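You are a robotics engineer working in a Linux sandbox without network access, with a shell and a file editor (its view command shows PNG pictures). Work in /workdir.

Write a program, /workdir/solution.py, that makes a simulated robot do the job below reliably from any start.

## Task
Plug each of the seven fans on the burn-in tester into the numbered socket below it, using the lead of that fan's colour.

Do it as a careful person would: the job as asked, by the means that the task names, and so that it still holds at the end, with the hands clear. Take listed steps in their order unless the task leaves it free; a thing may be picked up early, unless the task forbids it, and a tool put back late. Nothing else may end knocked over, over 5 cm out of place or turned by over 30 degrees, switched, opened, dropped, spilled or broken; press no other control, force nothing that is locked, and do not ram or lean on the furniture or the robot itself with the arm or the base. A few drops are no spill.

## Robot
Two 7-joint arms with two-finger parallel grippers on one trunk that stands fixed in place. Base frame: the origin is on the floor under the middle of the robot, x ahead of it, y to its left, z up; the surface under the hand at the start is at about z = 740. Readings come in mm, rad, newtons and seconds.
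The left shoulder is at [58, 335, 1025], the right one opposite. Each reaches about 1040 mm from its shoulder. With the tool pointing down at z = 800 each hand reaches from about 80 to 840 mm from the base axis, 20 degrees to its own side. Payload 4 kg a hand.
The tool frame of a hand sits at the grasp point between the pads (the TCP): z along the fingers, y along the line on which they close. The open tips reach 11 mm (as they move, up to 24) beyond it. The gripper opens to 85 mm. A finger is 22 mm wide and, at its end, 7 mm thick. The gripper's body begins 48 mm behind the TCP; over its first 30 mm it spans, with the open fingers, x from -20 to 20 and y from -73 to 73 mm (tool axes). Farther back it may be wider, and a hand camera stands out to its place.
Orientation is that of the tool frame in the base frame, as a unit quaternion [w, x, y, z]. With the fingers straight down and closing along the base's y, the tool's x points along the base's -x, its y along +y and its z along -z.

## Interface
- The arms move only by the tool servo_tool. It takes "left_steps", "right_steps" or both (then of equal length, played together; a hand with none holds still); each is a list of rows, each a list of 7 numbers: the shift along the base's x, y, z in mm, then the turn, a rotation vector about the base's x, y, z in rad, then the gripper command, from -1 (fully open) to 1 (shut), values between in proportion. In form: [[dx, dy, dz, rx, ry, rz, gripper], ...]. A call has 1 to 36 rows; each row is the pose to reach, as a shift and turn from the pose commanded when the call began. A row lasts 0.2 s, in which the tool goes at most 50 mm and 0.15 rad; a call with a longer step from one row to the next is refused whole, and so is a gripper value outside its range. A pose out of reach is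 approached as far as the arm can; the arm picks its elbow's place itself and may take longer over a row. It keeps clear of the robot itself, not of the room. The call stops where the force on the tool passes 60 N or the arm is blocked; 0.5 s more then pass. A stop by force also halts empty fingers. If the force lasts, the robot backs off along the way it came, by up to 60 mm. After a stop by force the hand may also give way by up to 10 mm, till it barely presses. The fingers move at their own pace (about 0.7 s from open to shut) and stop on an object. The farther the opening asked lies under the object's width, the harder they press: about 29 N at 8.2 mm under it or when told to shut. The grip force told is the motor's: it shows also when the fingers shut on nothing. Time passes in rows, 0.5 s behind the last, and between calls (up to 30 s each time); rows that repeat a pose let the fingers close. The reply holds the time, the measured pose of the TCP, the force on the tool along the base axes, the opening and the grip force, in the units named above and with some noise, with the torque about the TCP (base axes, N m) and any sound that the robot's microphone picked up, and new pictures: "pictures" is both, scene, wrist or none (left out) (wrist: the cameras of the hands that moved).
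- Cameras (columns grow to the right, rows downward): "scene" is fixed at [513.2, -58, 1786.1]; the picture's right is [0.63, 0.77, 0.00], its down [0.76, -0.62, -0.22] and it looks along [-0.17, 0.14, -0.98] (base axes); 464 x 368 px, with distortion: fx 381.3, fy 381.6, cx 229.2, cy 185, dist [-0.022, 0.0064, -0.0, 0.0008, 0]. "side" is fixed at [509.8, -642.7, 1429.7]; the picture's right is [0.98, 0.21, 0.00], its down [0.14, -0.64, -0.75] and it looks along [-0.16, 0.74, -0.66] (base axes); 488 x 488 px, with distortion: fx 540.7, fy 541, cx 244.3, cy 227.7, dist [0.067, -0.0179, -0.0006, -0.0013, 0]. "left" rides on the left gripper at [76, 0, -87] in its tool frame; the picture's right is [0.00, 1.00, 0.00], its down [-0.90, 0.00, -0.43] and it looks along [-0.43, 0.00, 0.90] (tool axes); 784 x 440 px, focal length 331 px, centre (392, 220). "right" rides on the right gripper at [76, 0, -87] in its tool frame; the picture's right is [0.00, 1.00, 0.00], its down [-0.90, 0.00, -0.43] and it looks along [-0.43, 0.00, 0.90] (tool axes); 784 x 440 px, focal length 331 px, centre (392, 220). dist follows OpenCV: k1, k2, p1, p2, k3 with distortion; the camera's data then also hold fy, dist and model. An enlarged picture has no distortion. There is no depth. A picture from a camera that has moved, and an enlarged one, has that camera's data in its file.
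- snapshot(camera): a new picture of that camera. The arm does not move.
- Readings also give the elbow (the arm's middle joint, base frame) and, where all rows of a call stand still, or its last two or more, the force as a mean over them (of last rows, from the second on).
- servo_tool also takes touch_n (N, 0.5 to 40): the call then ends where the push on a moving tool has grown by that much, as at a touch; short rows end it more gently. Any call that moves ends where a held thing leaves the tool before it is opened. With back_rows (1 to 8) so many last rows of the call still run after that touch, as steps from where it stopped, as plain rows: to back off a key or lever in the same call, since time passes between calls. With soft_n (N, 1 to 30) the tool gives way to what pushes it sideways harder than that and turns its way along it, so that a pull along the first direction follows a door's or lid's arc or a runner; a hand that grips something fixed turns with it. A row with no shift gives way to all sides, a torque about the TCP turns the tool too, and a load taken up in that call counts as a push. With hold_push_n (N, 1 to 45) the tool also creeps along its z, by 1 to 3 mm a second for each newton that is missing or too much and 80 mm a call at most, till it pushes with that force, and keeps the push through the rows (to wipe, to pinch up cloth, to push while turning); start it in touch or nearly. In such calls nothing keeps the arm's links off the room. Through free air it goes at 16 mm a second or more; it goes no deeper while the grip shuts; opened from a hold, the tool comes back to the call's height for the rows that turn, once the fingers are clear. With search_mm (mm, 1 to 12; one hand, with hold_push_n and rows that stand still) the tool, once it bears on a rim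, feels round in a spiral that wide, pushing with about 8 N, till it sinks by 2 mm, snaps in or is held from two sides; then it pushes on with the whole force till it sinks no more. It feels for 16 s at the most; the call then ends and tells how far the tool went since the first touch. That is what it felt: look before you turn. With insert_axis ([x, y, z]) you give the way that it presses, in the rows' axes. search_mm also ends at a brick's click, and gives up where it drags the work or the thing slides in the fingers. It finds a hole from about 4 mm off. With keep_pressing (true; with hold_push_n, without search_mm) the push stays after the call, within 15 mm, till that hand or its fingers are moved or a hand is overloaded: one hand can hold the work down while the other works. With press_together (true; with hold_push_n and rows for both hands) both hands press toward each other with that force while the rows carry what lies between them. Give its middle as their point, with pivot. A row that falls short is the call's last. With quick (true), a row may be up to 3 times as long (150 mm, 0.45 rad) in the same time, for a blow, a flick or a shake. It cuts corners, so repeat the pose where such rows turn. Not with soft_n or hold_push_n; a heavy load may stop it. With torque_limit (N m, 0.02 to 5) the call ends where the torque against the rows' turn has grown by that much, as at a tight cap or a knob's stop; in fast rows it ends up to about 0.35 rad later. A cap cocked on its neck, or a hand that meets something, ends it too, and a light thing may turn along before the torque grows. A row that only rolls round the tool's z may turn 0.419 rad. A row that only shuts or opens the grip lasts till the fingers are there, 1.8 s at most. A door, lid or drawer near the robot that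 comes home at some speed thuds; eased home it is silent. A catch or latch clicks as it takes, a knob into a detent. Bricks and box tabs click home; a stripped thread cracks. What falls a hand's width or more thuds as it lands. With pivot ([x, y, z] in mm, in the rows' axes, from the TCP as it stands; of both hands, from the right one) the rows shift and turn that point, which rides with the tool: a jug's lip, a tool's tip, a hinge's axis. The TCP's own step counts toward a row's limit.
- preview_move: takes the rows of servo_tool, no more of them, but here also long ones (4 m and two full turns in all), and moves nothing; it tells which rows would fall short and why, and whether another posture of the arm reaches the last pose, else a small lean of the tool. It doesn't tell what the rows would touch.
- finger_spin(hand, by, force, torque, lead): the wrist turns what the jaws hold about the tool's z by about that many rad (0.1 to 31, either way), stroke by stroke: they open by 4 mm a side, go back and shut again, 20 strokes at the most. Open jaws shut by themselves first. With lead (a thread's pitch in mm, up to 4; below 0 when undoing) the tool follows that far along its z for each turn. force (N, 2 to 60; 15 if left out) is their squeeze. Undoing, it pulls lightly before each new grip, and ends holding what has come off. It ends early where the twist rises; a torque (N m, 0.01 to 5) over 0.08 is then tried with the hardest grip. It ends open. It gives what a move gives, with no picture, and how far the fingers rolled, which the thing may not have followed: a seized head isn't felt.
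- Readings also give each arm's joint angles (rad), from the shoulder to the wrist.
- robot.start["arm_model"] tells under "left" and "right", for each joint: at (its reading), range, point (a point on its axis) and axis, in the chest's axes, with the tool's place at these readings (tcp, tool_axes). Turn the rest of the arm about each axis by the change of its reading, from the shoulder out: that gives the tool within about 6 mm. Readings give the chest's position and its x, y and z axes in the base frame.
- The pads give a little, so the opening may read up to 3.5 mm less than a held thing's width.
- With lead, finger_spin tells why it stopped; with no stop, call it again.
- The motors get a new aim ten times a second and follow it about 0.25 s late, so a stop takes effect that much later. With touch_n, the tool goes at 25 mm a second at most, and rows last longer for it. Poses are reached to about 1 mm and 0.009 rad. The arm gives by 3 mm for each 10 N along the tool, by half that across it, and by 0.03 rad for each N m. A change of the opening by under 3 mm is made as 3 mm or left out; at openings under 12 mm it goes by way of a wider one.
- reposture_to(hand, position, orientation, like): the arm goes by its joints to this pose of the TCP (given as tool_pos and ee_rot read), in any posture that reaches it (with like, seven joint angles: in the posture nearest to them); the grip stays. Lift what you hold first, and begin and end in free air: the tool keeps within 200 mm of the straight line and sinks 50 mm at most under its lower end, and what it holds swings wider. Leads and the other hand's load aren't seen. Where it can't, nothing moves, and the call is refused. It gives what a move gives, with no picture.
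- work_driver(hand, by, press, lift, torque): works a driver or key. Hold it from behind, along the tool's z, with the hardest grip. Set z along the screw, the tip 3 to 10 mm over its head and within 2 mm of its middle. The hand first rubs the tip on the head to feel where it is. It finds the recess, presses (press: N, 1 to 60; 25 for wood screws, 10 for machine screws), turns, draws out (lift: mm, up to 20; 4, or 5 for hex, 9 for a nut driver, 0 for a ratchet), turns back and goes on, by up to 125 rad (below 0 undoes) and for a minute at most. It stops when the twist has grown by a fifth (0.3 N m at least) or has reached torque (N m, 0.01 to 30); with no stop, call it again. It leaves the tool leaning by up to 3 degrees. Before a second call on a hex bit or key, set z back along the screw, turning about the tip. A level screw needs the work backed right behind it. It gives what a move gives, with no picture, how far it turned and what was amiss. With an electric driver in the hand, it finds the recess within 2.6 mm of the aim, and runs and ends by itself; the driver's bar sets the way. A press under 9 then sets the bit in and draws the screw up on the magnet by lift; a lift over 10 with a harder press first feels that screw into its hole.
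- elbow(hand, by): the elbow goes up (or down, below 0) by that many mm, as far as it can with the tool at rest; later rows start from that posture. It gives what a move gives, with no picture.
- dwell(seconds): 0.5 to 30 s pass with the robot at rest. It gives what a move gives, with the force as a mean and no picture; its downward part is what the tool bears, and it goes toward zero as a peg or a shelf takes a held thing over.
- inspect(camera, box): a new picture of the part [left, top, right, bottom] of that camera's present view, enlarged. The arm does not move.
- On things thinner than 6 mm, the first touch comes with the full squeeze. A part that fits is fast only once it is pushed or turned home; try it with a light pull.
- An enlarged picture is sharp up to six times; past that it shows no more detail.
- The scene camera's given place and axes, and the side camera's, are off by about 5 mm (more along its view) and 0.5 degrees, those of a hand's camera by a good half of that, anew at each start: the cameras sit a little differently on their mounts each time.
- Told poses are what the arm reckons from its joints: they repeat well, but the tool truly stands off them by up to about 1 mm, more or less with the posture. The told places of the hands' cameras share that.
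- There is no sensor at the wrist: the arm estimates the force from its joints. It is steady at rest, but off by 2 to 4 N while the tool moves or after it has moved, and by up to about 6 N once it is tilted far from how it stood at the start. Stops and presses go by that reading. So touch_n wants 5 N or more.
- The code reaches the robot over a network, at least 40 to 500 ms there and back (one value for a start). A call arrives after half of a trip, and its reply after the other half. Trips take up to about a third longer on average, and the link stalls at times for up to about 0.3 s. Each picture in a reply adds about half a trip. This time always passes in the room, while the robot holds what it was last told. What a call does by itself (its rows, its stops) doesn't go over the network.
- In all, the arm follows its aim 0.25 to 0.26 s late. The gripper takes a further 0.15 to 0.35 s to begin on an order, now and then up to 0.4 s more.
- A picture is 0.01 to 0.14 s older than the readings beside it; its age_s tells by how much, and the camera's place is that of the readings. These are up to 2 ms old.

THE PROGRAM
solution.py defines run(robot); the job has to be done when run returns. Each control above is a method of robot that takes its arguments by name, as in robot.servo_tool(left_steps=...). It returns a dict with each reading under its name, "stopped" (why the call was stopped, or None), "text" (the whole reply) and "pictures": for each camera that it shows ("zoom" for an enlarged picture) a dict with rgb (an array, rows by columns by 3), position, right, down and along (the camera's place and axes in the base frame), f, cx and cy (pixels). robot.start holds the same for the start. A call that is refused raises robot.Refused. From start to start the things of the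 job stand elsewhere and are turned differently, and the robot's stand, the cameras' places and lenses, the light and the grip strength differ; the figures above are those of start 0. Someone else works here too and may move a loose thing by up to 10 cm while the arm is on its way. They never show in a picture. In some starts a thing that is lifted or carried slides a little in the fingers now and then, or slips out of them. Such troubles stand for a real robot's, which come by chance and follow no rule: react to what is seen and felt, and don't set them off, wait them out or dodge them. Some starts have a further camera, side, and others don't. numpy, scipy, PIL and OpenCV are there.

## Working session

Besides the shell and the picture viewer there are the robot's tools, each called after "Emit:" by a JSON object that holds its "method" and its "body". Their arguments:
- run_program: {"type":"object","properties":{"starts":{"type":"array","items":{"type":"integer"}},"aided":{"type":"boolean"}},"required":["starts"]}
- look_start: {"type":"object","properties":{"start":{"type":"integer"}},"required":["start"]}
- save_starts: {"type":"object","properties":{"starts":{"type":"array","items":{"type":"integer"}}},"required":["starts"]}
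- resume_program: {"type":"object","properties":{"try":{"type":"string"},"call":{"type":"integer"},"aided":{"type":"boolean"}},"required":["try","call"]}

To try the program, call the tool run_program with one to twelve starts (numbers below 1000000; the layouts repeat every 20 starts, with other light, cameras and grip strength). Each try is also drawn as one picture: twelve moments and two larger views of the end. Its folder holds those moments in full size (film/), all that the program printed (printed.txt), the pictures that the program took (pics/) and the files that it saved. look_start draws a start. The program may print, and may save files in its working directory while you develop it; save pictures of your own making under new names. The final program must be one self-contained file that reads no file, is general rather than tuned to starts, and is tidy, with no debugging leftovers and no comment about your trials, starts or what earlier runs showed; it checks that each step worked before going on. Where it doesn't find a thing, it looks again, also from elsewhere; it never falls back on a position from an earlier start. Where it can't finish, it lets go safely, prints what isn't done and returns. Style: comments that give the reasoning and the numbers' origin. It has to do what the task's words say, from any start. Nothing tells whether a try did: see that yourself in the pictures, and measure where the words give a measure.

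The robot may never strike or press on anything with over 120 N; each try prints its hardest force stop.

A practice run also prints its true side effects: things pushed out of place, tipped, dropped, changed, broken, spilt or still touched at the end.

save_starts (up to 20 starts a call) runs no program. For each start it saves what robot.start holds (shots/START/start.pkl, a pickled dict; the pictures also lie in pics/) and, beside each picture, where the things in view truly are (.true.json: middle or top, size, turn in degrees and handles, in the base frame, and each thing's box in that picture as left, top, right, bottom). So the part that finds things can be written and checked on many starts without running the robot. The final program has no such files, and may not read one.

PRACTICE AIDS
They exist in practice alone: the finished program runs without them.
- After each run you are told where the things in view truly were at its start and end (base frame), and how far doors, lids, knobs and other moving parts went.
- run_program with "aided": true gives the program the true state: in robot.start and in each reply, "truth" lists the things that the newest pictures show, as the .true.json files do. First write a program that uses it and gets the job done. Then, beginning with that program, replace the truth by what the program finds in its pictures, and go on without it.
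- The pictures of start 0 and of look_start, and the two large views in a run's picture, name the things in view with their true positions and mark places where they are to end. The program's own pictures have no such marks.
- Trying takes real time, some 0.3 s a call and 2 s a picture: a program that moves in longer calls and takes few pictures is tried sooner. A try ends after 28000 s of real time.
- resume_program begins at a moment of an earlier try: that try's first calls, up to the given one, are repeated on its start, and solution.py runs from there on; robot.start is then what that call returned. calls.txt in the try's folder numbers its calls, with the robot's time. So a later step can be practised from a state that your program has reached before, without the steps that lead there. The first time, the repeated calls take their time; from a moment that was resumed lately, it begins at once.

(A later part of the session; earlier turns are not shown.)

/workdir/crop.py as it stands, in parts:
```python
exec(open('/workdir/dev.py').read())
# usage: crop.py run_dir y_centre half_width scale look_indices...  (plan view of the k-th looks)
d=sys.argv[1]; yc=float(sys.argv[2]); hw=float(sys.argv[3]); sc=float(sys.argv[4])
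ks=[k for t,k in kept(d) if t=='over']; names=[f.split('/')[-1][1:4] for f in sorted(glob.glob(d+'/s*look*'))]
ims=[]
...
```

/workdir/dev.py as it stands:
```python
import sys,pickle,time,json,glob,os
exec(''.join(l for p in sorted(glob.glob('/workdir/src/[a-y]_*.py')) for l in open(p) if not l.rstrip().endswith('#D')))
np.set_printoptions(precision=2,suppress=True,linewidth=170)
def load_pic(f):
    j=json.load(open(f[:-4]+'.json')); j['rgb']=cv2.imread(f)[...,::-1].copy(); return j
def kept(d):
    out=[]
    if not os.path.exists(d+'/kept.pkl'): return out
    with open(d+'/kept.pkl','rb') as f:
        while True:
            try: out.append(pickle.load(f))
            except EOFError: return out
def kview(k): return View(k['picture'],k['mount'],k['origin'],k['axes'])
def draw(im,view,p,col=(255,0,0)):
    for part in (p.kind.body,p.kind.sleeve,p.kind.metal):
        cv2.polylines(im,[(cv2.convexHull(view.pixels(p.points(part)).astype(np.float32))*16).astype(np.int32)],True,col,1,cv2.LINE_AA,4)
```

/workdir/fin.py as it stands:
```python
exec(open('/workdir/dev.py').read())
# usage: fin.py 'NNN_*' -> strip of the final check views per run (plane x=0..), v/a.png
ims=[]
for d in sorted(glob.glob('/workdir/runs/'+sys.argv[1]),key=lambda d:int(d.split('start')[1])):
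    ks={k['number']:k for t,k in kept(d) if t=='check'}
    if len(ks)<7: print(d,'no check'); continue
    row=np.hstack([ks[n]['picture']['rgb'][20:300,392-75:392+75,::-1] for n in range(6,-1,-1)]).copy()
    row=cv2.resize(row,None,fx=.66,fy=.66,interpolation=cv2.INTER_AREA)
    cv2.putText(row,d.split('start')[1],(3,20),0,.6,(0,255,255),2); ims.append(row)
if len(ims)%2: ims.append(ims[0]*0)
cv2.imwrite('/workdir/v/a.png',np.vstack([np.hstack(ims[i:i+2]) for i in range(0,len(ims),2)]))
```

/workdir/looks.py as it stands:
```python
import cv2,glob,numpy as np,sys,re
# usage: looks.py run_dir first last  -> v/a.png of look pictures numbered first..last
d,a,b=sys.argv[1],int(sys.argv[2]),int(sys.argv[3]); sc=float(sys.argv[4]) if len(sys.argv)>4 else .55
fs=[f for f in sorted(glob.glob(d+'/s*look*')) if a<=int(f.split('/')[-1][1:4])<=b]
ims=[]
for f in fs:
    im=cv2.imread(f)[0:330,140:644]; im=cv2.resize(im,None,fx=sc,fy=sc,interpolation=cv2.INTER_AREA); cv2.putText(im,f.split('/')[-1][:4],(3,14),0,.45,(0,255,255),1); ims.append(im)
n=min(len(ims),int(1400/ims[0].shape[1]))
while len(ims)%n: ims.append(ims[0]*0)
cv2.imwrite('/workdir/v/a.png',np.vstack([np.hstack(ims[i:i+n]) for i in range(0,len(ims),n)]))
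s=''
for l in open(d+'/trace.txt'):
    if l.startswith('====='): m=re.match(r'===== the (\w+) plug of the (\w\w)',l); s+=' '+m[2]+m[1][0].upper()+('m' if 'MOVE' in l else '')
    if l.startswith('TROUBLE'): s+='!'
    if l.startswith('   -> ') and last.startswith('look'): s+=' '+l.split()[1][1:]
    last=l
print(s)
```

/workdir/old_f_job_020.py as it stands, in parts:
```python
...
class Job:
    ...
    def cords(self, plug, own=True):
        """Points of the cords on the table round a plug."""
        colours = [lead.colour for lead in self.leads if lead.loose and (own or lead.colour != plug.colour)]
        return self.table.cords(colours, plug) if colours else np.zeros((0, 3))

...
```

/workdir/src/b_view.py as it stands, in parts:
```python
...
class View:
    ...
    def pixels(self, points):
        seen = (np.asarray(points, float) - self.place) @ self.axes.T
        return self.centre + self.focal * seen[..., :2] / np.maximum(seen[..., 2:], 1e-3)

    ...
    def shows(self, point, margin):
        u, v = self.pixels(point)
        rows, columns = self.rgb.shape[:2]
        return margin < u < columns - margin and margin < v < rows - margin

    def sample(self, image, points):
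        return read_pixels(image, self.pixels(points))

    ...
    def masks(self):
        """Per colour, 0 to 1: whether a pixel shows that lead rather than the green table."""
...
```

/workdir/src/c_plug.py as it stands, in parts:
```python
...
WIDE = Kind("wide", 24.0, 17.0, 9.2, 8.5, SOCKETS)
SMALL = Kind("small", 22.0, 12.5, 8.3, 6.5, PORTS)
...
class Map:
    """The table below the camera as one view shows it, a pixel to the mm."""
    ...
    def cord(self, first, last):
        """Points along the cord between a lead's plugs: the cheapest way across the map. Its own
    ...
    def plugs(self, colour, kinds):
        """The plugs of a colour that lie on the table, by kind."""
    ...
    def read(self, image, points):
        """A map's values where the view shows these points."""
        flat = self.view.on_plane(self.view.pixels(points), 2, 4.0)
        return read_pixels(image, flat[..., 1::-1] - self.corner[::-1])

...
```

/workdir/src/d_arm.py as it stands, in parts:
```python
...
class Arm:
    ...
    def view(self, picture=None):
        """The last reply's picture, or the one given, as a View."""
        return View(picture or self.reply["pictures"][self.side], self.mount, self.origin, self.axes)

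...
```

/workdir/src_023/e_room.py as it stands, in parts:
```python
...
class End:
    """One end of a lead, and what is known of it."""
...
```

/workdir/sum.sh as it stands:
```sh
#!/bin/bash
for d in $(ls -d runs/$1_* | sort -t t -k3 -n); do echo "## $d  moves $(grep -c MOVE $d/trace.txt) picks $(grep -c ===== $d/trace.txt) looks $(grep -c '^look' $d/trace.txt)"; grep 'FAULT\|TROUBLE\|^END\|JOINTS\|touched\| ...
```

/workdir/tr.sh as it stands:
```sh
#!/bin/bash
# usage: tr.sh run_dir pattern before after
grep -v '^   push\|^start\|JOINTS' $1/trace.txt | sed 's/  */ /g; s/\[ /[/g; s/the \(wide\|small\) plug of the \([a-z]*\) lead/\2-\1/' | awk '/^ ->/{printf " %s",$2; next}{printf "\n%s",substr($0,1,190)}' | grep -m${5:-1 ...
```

```bash
cd /workdir && ./sum.sh 024 6; python looks.py runs/024_start30 0 200 .4
```

```text
## runs/024_start20  moves 8 picks 22 looks 30
      1 END [] 746.6
## runs/024_start22  moves 13 picks 27 looks 37
      1 END [] 809.3
## runs/024_start23  moves 8 picks 22 looks 30
      1 END [] 692.9
## runs/024_start27  moves 9 picks 23 looks 34
      1 END [] 733.1
## runs/024_start28  moves 8 picks 22 looks 29
      1 END [] 664.4
## runs/024_start30  moves 18 picks 39 looks 51
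      1 TROUBLE white it had slid in the fingers
      2 TROUBLE white the fingers shut to 0.0 mm
      1 TROUBLE white the fingers shut to 8.7 mm
      3 TROUBLE white the fingers shut to 0.0 mm
      1 TROUBLE white the fingers shut to 14.8 mm
      1 END ['white-small'] 1362.9
## runs/024_start31  moves 10 picks 24 looks 32
      1 END [] 780.2
## runs/024_start32  moves 13 picks 27 looks 37
      1 END [] 774.1
## runs/024_start35  moves 8 picks 29 looks 38
      1  JOINTS right [491.5 -39.3 788.5] [0.68 0.69 0.21 2.18 -2.46 0.36 -2.11]
      1  JOINTS right [491.3 -40.2 775.8] [0.7 0.73 0.24 2.18 -2.49 0.41 -2.09]
      1  JOINTS right [491.3 -40.4 775.6] [0.68 0.73 0.22 2.18 -2.47 0.41 -2.1 ]
      1  JOINTS right [491.3 -40.5 775.6] [0.68 0.73 0.22 2.18 -2.47 0.41 -2.1 ]
      1 TROUBLE green the fingers shut to 0.0 mm
      1  JOINTS right [490.9 -36.6 789.8] [1.02 0.84 0.61 2.33 -2.67 0.79 -2.21]
## runs/024_start36  moves 6 picks 20 looks 26
      1 END [] 713.3
## runs/024_start38  moves 8 picks 22 looks 29
      1 END [] 797.5
## runs/024_start39  moves 13 picks 27 looks 40
      1 END [] 800.3
 001 002 003 004 piSm 006 piWm 008 piSm 010 011 yeSm 013 014 grSm 016 017 puSm 019 020 whWm 022 whSm 024 025 puSm 027 puWm 029 puSm 031 032 whWm 034 whSm 036 037 orWm 039 orSm 041 042 yeWm 044 yeSm 046 047 orW 050 whW 053 puW 056 grW 059 yeW 062 blSm 064 blW 067 piW 070 piS 073 blS 076 yeS 079 grS 082 puS 085 whS! 088 whS! 090 orS 093 whS! 095 whS! 097 whS! 099 whS! 101 whS! 103 whS!
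```

View /workdir/v/a.png

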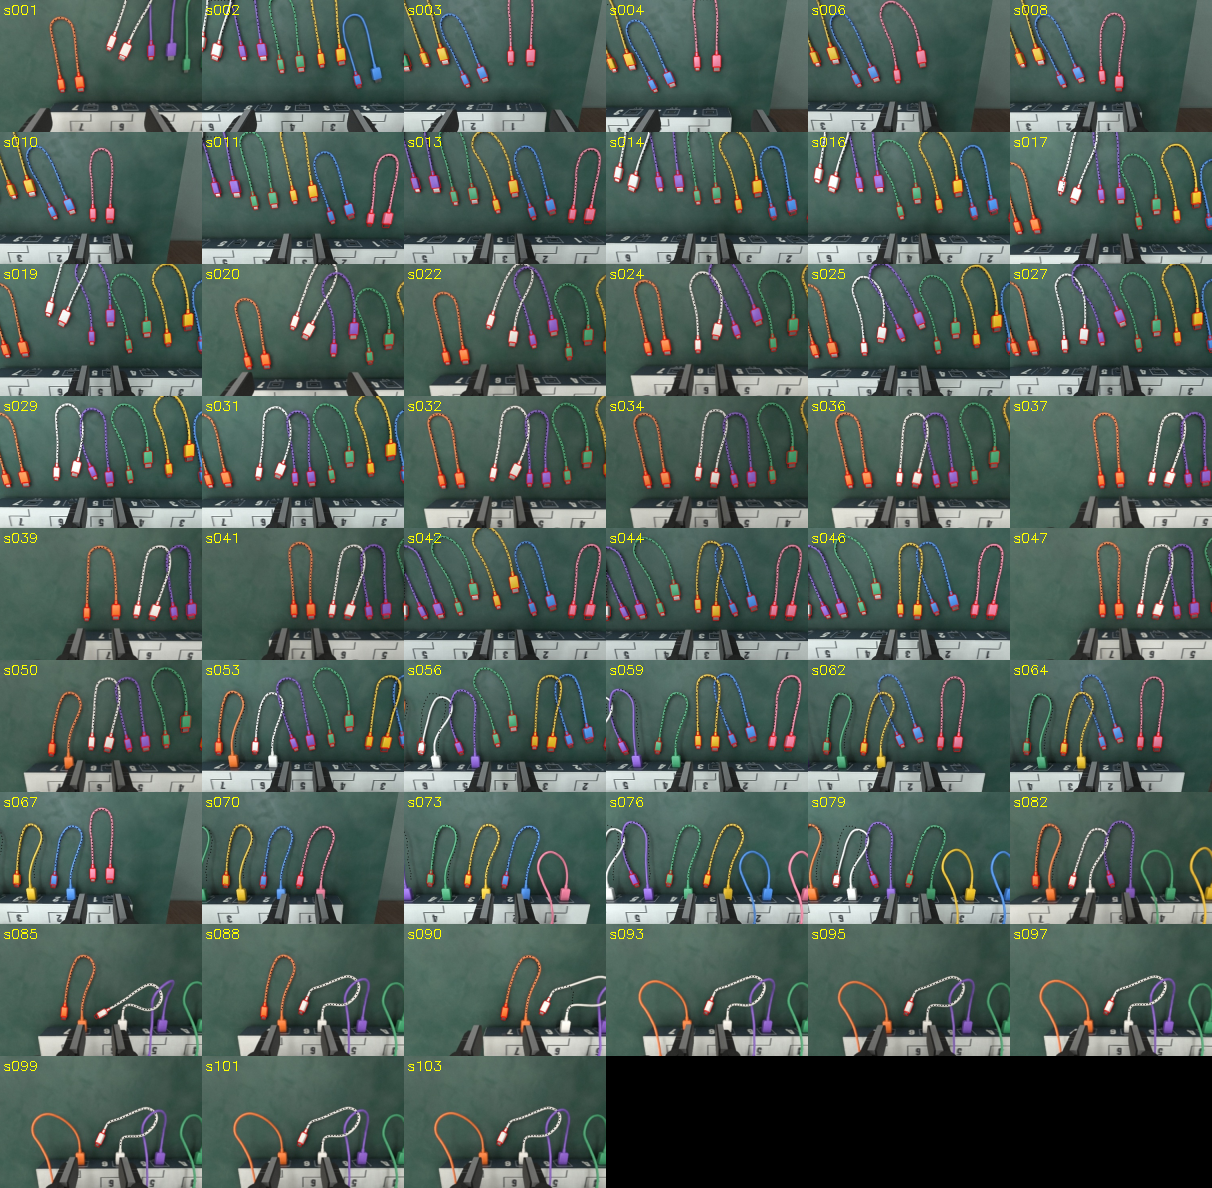

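```bash
cd /workdir && cat crop.py; cat > zl.py <<'E'
exec(open('/workdir/dev.py').read())
# usage: zl.py dir y x0 x1 hw n1 n2 ... : raw look pictures (sketch numbers) cropped round tester y
d,y=sys.argv[1],float(sys.argv[2]); nums=list(map(int,sys.argv[3:]))
L=[int(f.split('/')[-1][1:4]) for f in sorted(glob.glob(d+'/s*look*'))]
K=[k for t,k in kept(d) if t=='over']; ims=[]
for n in nums:
    v=kview(K[L.index(n)]); u,w=v.pixels([-75,y,10]).astype(int)
    im=cv2.getRectSubPix(np.ascontiguousarray(v.rgb[...,::-1]),(230,230),(float(u),float(w)))
    im=cv2.resize(im,None,fx=1.5,fy=1.5,interpolation=cv2.INTER_CUBIC); cv2.putText(im,str(n),(3,16),0,.55,(0,255,255),1); ims.append(im)
while len(ims)>4 and len(ims)%4: ims.append(ims[0]*0)
cv2.imwrite('/workdir/v/a.png',np.vstack([np.hstack(ims[i:i+4]) for i in range(0,len(ims),4)]))
E
python zl.py runs/024_start30 -140 17 20 24 36 53 82 85 93; cp v/a.png v/b.png; python looks.py runs/024_start35 0 200 .4;  ./tr.sh runs/024_start30 '===== purple-small' 0 30 10 | tail -40 | grep -v '^look' | cut -c1-140 | head -30
```

```text
exec(open('/workdir/dev.py').read())
# usage: crop.py run_dir y_centre half_width scale look_indices...  (plan view of the k-th looks)
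d=sys.argv[1]; yc=float(sys.argv[2]); hw=float(sys.argv[3]); sc=float(sys.argv[4])
ks=[k for t,k in kept(d) if t=='over']; names=[f.split('/')[-1][1:4] for f in sorted(glob.glob(d+'/s*look*'))]
ims=[]
for n in sys.argv[5:]:
    v=kview(ks[names.index('%03d'%int(n))])
    P=grid(np.arange(-230,10,1/sc),np.arange(yc-hw,yc+hw,1/sc),4.0)
    im=v.sample(v.rgb,P)[...,::-1].copy(); cv2.putText(im,n,(3,16),0,.55,(0,255,255),1); ims.append(im)
n=min(len(ims),int(1500/ims[0].shape[1]))
while len(ims)%n: ims.append(ims[0]*0)
cv2.imwrite('/workdir/v/a.png',np.vstack([np.hstack(ims[i:i+n]) for i in range(0,len(ims),n)]))
 001 002 003 004 piSm 006 piWm 008 009 blSm 011 012 yeSm 014 015 grSm 017 018 019 whSm 021 022 orWm 024 orSm 026 orW 029 whW 032 puW 035 grW 038 yeW 041 blW 044 piW 047 piS 050 blS 053 yeS 056 grS! 058 grS! 061 puS 064 whS 067 orS 070 grS! 072 grS! 074 grS! 076 grS! 078 grS! 080 grS!
shut 16.8 [0.33 -0.33 0. ] [0.7 0.9 2.3]
lay [-48. -240.] 0.0
===== orange-small MOVE0 right 424.6
hover 1.0 [-41.56 -302.44 4.53 -0.05 0.03 0. ]  s040
grip 0 [-3. -0. 21.02] [-0.05 -0. 0. ] 21.5 True 21.68 14.47
shut 12.5 [0.06 -0.13 -0.47] [0.8 -0.2 0.1]
lay [-48. -276.] 0.0
--
===== purple-small left 897.8
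hover 1.0 [-34.64 -119.39 4.48 0.27 -0. 0.01]  s083
grip 0 [-3. 0. 21.23] [0.27 -0. 0.01] 21.5 True 5.84 15.63
shut 12.5 [0.83 -0.46 0.38] [-1.8 -0.99 0.3 ]
held 1.0 [0.16 -1.1 0.49 0. -0.03 -0.01] s084
rest True [-0.33 -0.79 0.51 -0. 0. -0. ] [-3.31 -2.29 0.4 ]
===== white-small right 946.4
hover 0.66 [-31.67 -199.6 10.59 -0.85 -0.43 0.42] [0.41 0.58 0.66 0.32 0.08 0.12 0.02] s086
grip 0 [-2.72 0.51 22.17] [-0.85 -0. 0.42] 21.5 True 4.99 14.23
shut 12.5 [0.01 -0.44 -0. ] [-0.3 0.5 -0.9]
held 0.25 [-0.06 -0.6 -1.37 0.01 0.01 -0. ] s087
failed white-small None
lay [-48. -196.] 0.0
TROUBLE white it had slid in the fingers
===== white-small right 1002.6
hover 0.6 [-54.61 -193.87 28.08 -0.39 0. 0.25] [0.59 0.57 0.61 0.59 0.2 0.03 0.04] s089
grip 0 [-3. -0. 19.] [-0.39 -0. 0.25] 21.5 True 6.43 20.26
shut 0.0 [-1.1 -0.25 -0.31] [2.2 -0.09 0.2 ]
failed white-small None
TROUBLE white the fingers shut to 0.0 mm
===== orange-small right 1043.4
hover 1.0 [-33.68 -281.06 4.59 -0.17 0.03 -0.02]  s091
```

View /workdir/v/b.png

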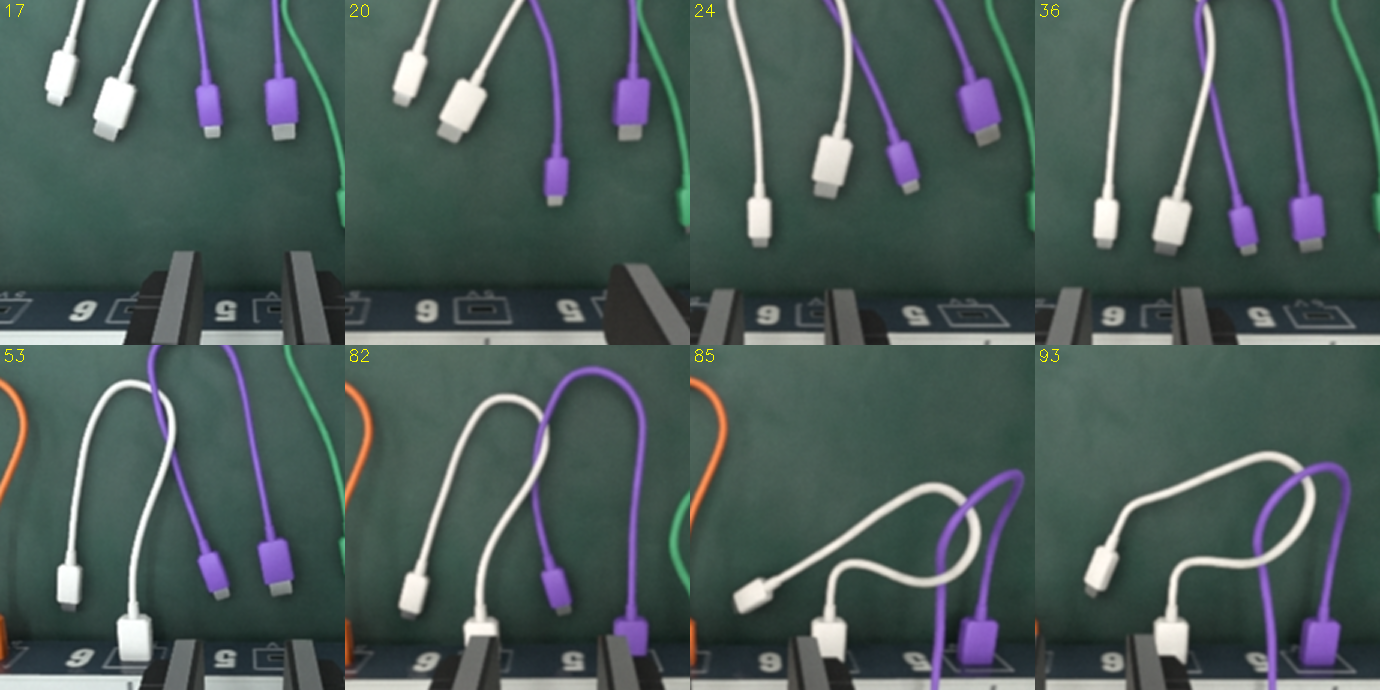

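View /workdir/v/a.png

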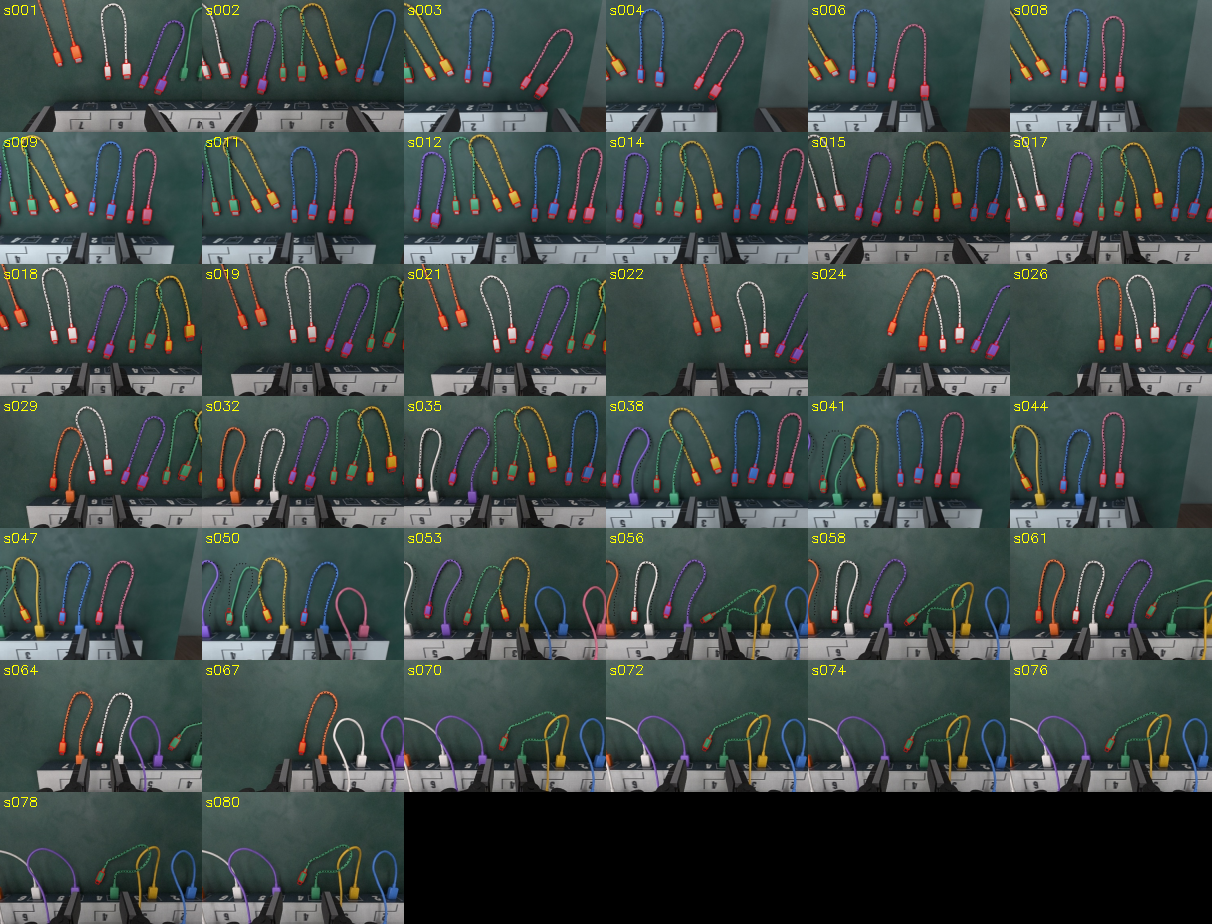

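```bash
cd /workdir && cat > t_link.py <<'E'
exec(open('/workdir/dev.py').read())
from multiprocessing import Pool
from scipy.ndimage import gaussian_filter1d
COL='pink blue yellow green purple white orange'.split()
def widths(view,mask,cord):
    path=gaussian_filter1d(cord,2,axis=0,mode='nearest')
    s=np.arange(len(path)); fine=np.arange(0,len(path)-1,.25)
    path=np.c_[[np.interp(fine,s,path[:,i]) for i in range(3)]].T
    t=np.gradient(path,axis=0); n=np.cross(t,[0,0,1]); n/=np.linalg.norm(n,axis=1,keepdims=True)+1e-9
    P=path[:,None]+np.arange(-5,5.1,.25)[:,None]*n[:,None]
    return path,view.sample(mask,P).sum(1)*.25
def one(d):
    out=[]
    L=[int(f.split('/')[-1][1:4]) for f in sorted(glob.glob(d+'/s*look*'))]
    for n,k in enumerate([k for t,k in kept(d) if t=='over']):
        if len(k['seated'])>6: continue
        v=kview(k); homes={(c,kd.name):End(i,c,kd).home for i,c in enumerate(COL) for kd in (WIDE,SMALL)}
        m=Map(v,[homes[s] for s in k['seated']]); M=v.masks(); cords={}
        for c in COL:
            if (c,'wide') in k['seated']: continue
            f=m.plugs(c,[WIDE,SMALL])
            if len(f)==2: cords[c]=m.cord(f[WIDE],f[SMALL])
        for b,a in zip(COL,COL[1:]):
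            if a in cords and b in cords:
                (pa,wa),(pb,wb)=widths(v,M[a],cords[a]),widths(v,M[b],cords[b])
                D=np.linalg.norm(pa[:,None]-pb,axis=2)
                na,nb=D.min(1)<5,D.min(0)<5
                if na.any() and all(v.shows(p,3) for p in pa[na]):
                    out.append((d[5:],L[n],a,b,round(wa[na].min(),1),round(wb[nb].min(),1),int(pa[na][wa[na].argmin(),0]),int(pb[nb][wb[nb].argmin(),0])))
    return out
R=sum(Pool(8).map(one,sorted(glob.glob('runs/'+sys.argv[1]))),[])
pickle.dump(R,open('v/link.pkl','wb'))
import itertools
for key,g in itertools.groupby(sorted(R,key=lambda r:(r[0],r[2],r[1])),key=lambda r:(r[0],r[2],r[3])):
    print(*key,' '.join(f"{r[1]}:{r[4]:.1f}/{r[5]:.1f}"+('*' if max(r[4:6])<1.3 else '') for r in g))
E
time python t_link.py '02[24]_*' | cut -c1-230
```

```text
022_start1 blue pink 3:0.0/2.9 21:0.0/2.9
022_start13 blue pink 13:0.0/2.8
022_start13 orange white 1:4.4/2.7 38:4.8/2.8 40:4.2/0.0
022_start14 orange white 1:5.0/0.0 23:4.6/0.0 25:4.5/0.0 27:4.5/0.0 29:4.8/0.0 30:5.2/0.0 32:5.1/0.0 34:5.3/2.9
022_start14 purple green 27:1.9/3.0
022_start14 white purple 25:3.0/2.1
022_start17 purple green 14:0.0/2.9 15:0.0/3.1 17:0.0/3.1 35:0.0/3.0 37:0.0/3.1 38:0.0/2.9 40:0.0/3.1 41:0.0/3.1
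022_start17 yellow blue 9:3.1/0.0 11:3.1/0.0 47:3.2/0.0
022_start4 purple green 2:2.4/3.0 17:2.3/2.7 25:2.7/3.1
022_start4 white purple 1:4.2/0.0 12:4.1/0.0 18:4.1/0.0 20:4.0/0.0 22:3.4/2.3
022_start5 yellow blue 25:0.0/3.9 27:2.9/3.4
022_start6 blue pink 11:2.9/0.0
022_start6 green yellow 25:2.8/3.3 26:2.8/2.9 31:2.8/2.8 33:3.0/3.5 35:2.9/4.3
022_start6 orange white 21:4.6/2.8 38:4.7/3.0
022_start6 purple green 2:0.0/2.5 22:0.0/2.5 25:0.0/0.0* 26:0.0/0.0* 33:2.4/3.1
022_start9 blue pink 3:2.8/0.6 4:2.7/0.4 6:0.0/2.4 7:0.0/2.5 10:0.0/2.5 12:0.0/2.4 16:0.0/2.5 18:3.1/3.0
022_start9 green yellow 15:2.5/4.1 19:2.6/3.9
024_start20 purple green 14:2.5/0.0
024_start22 green yellow 12:2.9/5.1
024_start27 blue pink 3:2.2/0.0 4:2.2/0.0 6:2.3/0.0 7:2.2/0.0 9:2.8/0.0 45:3.1/0.0
024_start27 white purple 21:3.5/0.0 22:3.5/0.0 27:3.4/0.0
024_start27 yellow blue 9:0.0/2.3 10:0.0/2.5
024_start28 blue pink 3:2.6/2.8 4:2.5/2.8 6:2.5/2.8
024_start28 white purple 27:3.6/2.8
024_start28 yellow blue 9:3.7/2.9
024_start30 purple green 19:2.5/2.0
024_start30 white purple 20:0.0/0.0* 24:0.0/0.0* 25:0.0/0.0* 27:0.0/0.0* 29:0.0/0.0* 31:0.0/0.0* 32:0.0/0.0* 34:0.0/0.0* 36:0.0/0.0* 50:0.0/0.0*
024_start30 yellow blue 44:2.5/0.0 46:2.9/0.0 59:2.7/0.0
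024_start32 white purple 27:0.0/2.8 28:0.0/2.6 30:0.0/2.8 32:0.8/2.8 40:0.9/2.7
024_start35 green yellow 2:0.0/0.0* 12:0.0/0.0* 14:0.0/0.0* 15:0.0/0.0* 17:0.0/0.0* 35:0.0/0.0*
024_start35 orange white 24:4.3/0.0
024_start36 green yellow 2:2.2/0.0 28:2.4/0.0
024_start39 green yellow 39:2.1/3.9 49:2.3/3.7
024_start39 orange white 24:3.5/0.0
024_start39 white purple 18:3.0/3.4 19:3.1/3.2 29:3.2/0.0
024_start39 yellow blue 9:2.4/3.1 11:2.6/3.3 15:3.1/3.5 32:2.8/3.2 34:3.0/3.2 36:0.0/2.9 37:0.0/2.6
real	4m1.069s
user	7m33.219s
sys	0m3.387s
```

```bash
cd /workdir && python fin.py '024_*'; python - <<'E'
import cv2
a=cv2.imread('/workdir/runs/024_start39/film.png'); print(a.shape)
cv2.imwrite('/workdir/v/b.png',a[a.shape[0]*3//5:])
E
```

```text
(1000, 1280, 3)
```

View /workdir/v/a.png

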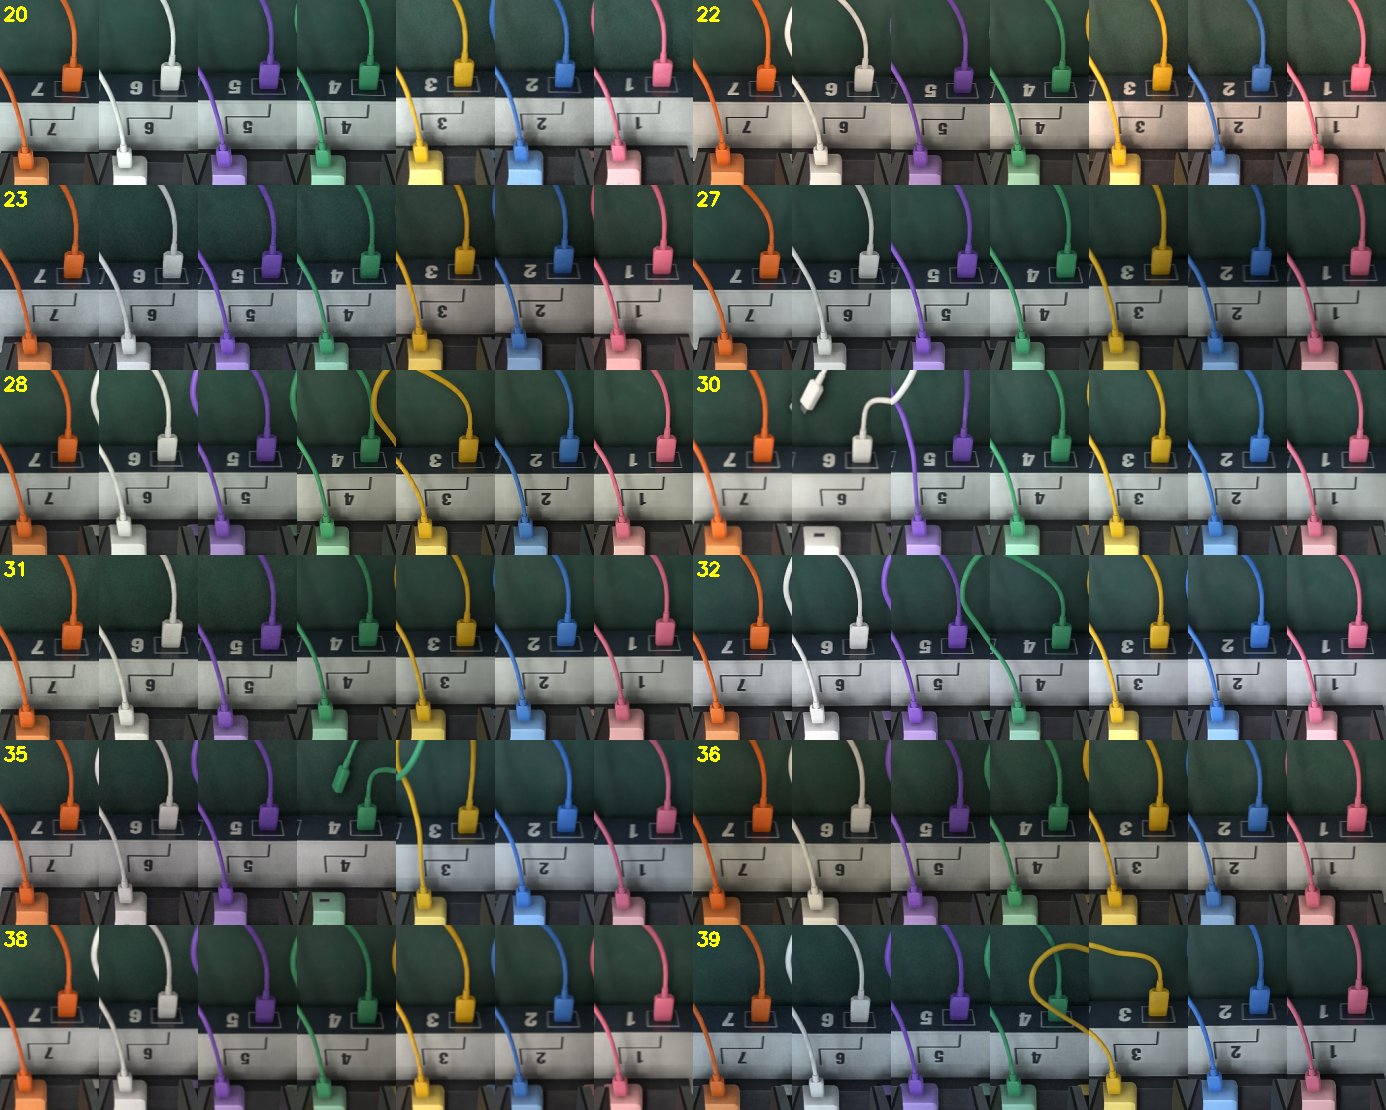

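View /workdir/v/b.png

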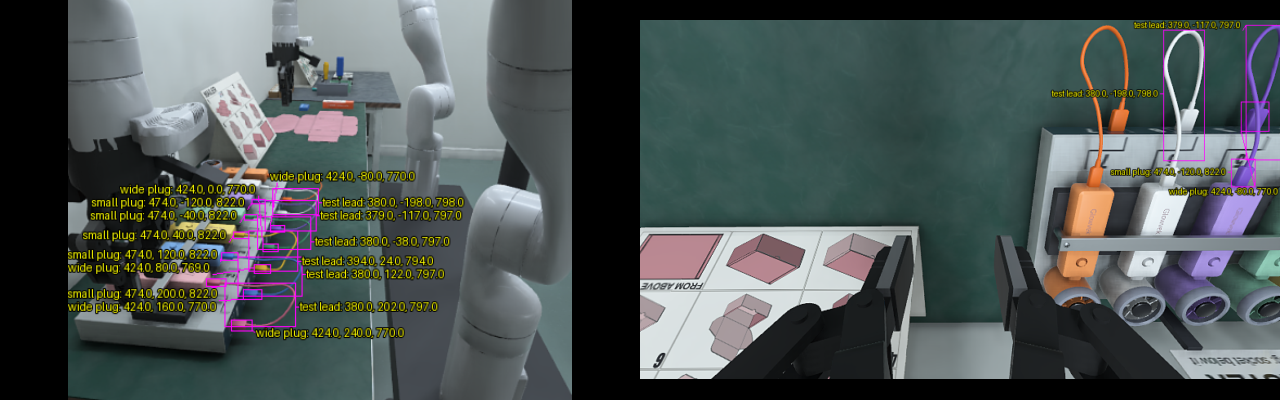

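```bash
cd /workdir && python looks.py runs/024_start39 45 200 .5; ./tr.sh runs/024_start39 '===== yellow-small left' 0 12 | cut -c1-150
```

```text
 001 002 003 004 piSm 006 piWm 008 009 blWm 011 012 grSm 014 015 016 puSm 018 019 whSm 021 022 orWm 024 orSm 026 027 whWm 029 whSm 031 032 blSm 034 blSm 036 037 yeSm 039 040 orW 043 whW 046 puW 049 grW 052 yeW 055 blW 058 piW 061 piS 064 blS 067 yeS 070 grS 073 puS 076 whS 079 orS
===== yellow-small left 620.9
hover 1.0 [-24.47 46.69 4.14 -0.18 0.01 0. ]  s068
grip 2 [-6. -0. 21.4] [-0.18 -0. 0. ] 21.5 True 1.5 8.53
shut 12.9 [-0.43 0.03 -0.93] [-0.6 -0.3 -0.1]
held 1.0 [0.07 0.7 0.39 -0.01 -0.01 0. ] s069
rest True [0.59 0.15 0.18 -0. -0. 0. ] [-3.2 -0.41 -1.8 ]
look right -90 -41.88 grS(-32,-2,-9,q1.00) puS(-35,-4,-13,q0.99) s070
===== green-small right 656.0
hover 1.0 [-32.34 -41.35 4.16 -0.17 0.01 0. ]  s071
grip 0 [-3. -0. 21.4] [-0.17 -0. 0. ] 21.5 True 5.03 15.15
shut 12.6 [0.36 0.03 0.8 ] [-1.6 2.2 -2. ]
held 1.0 [0. 0. 0.16 -0. -0. -0. ] s072
rest True [0.38 0.48 0.21 0. 0. 0.01] [-2. 1.2 -1.3]
```

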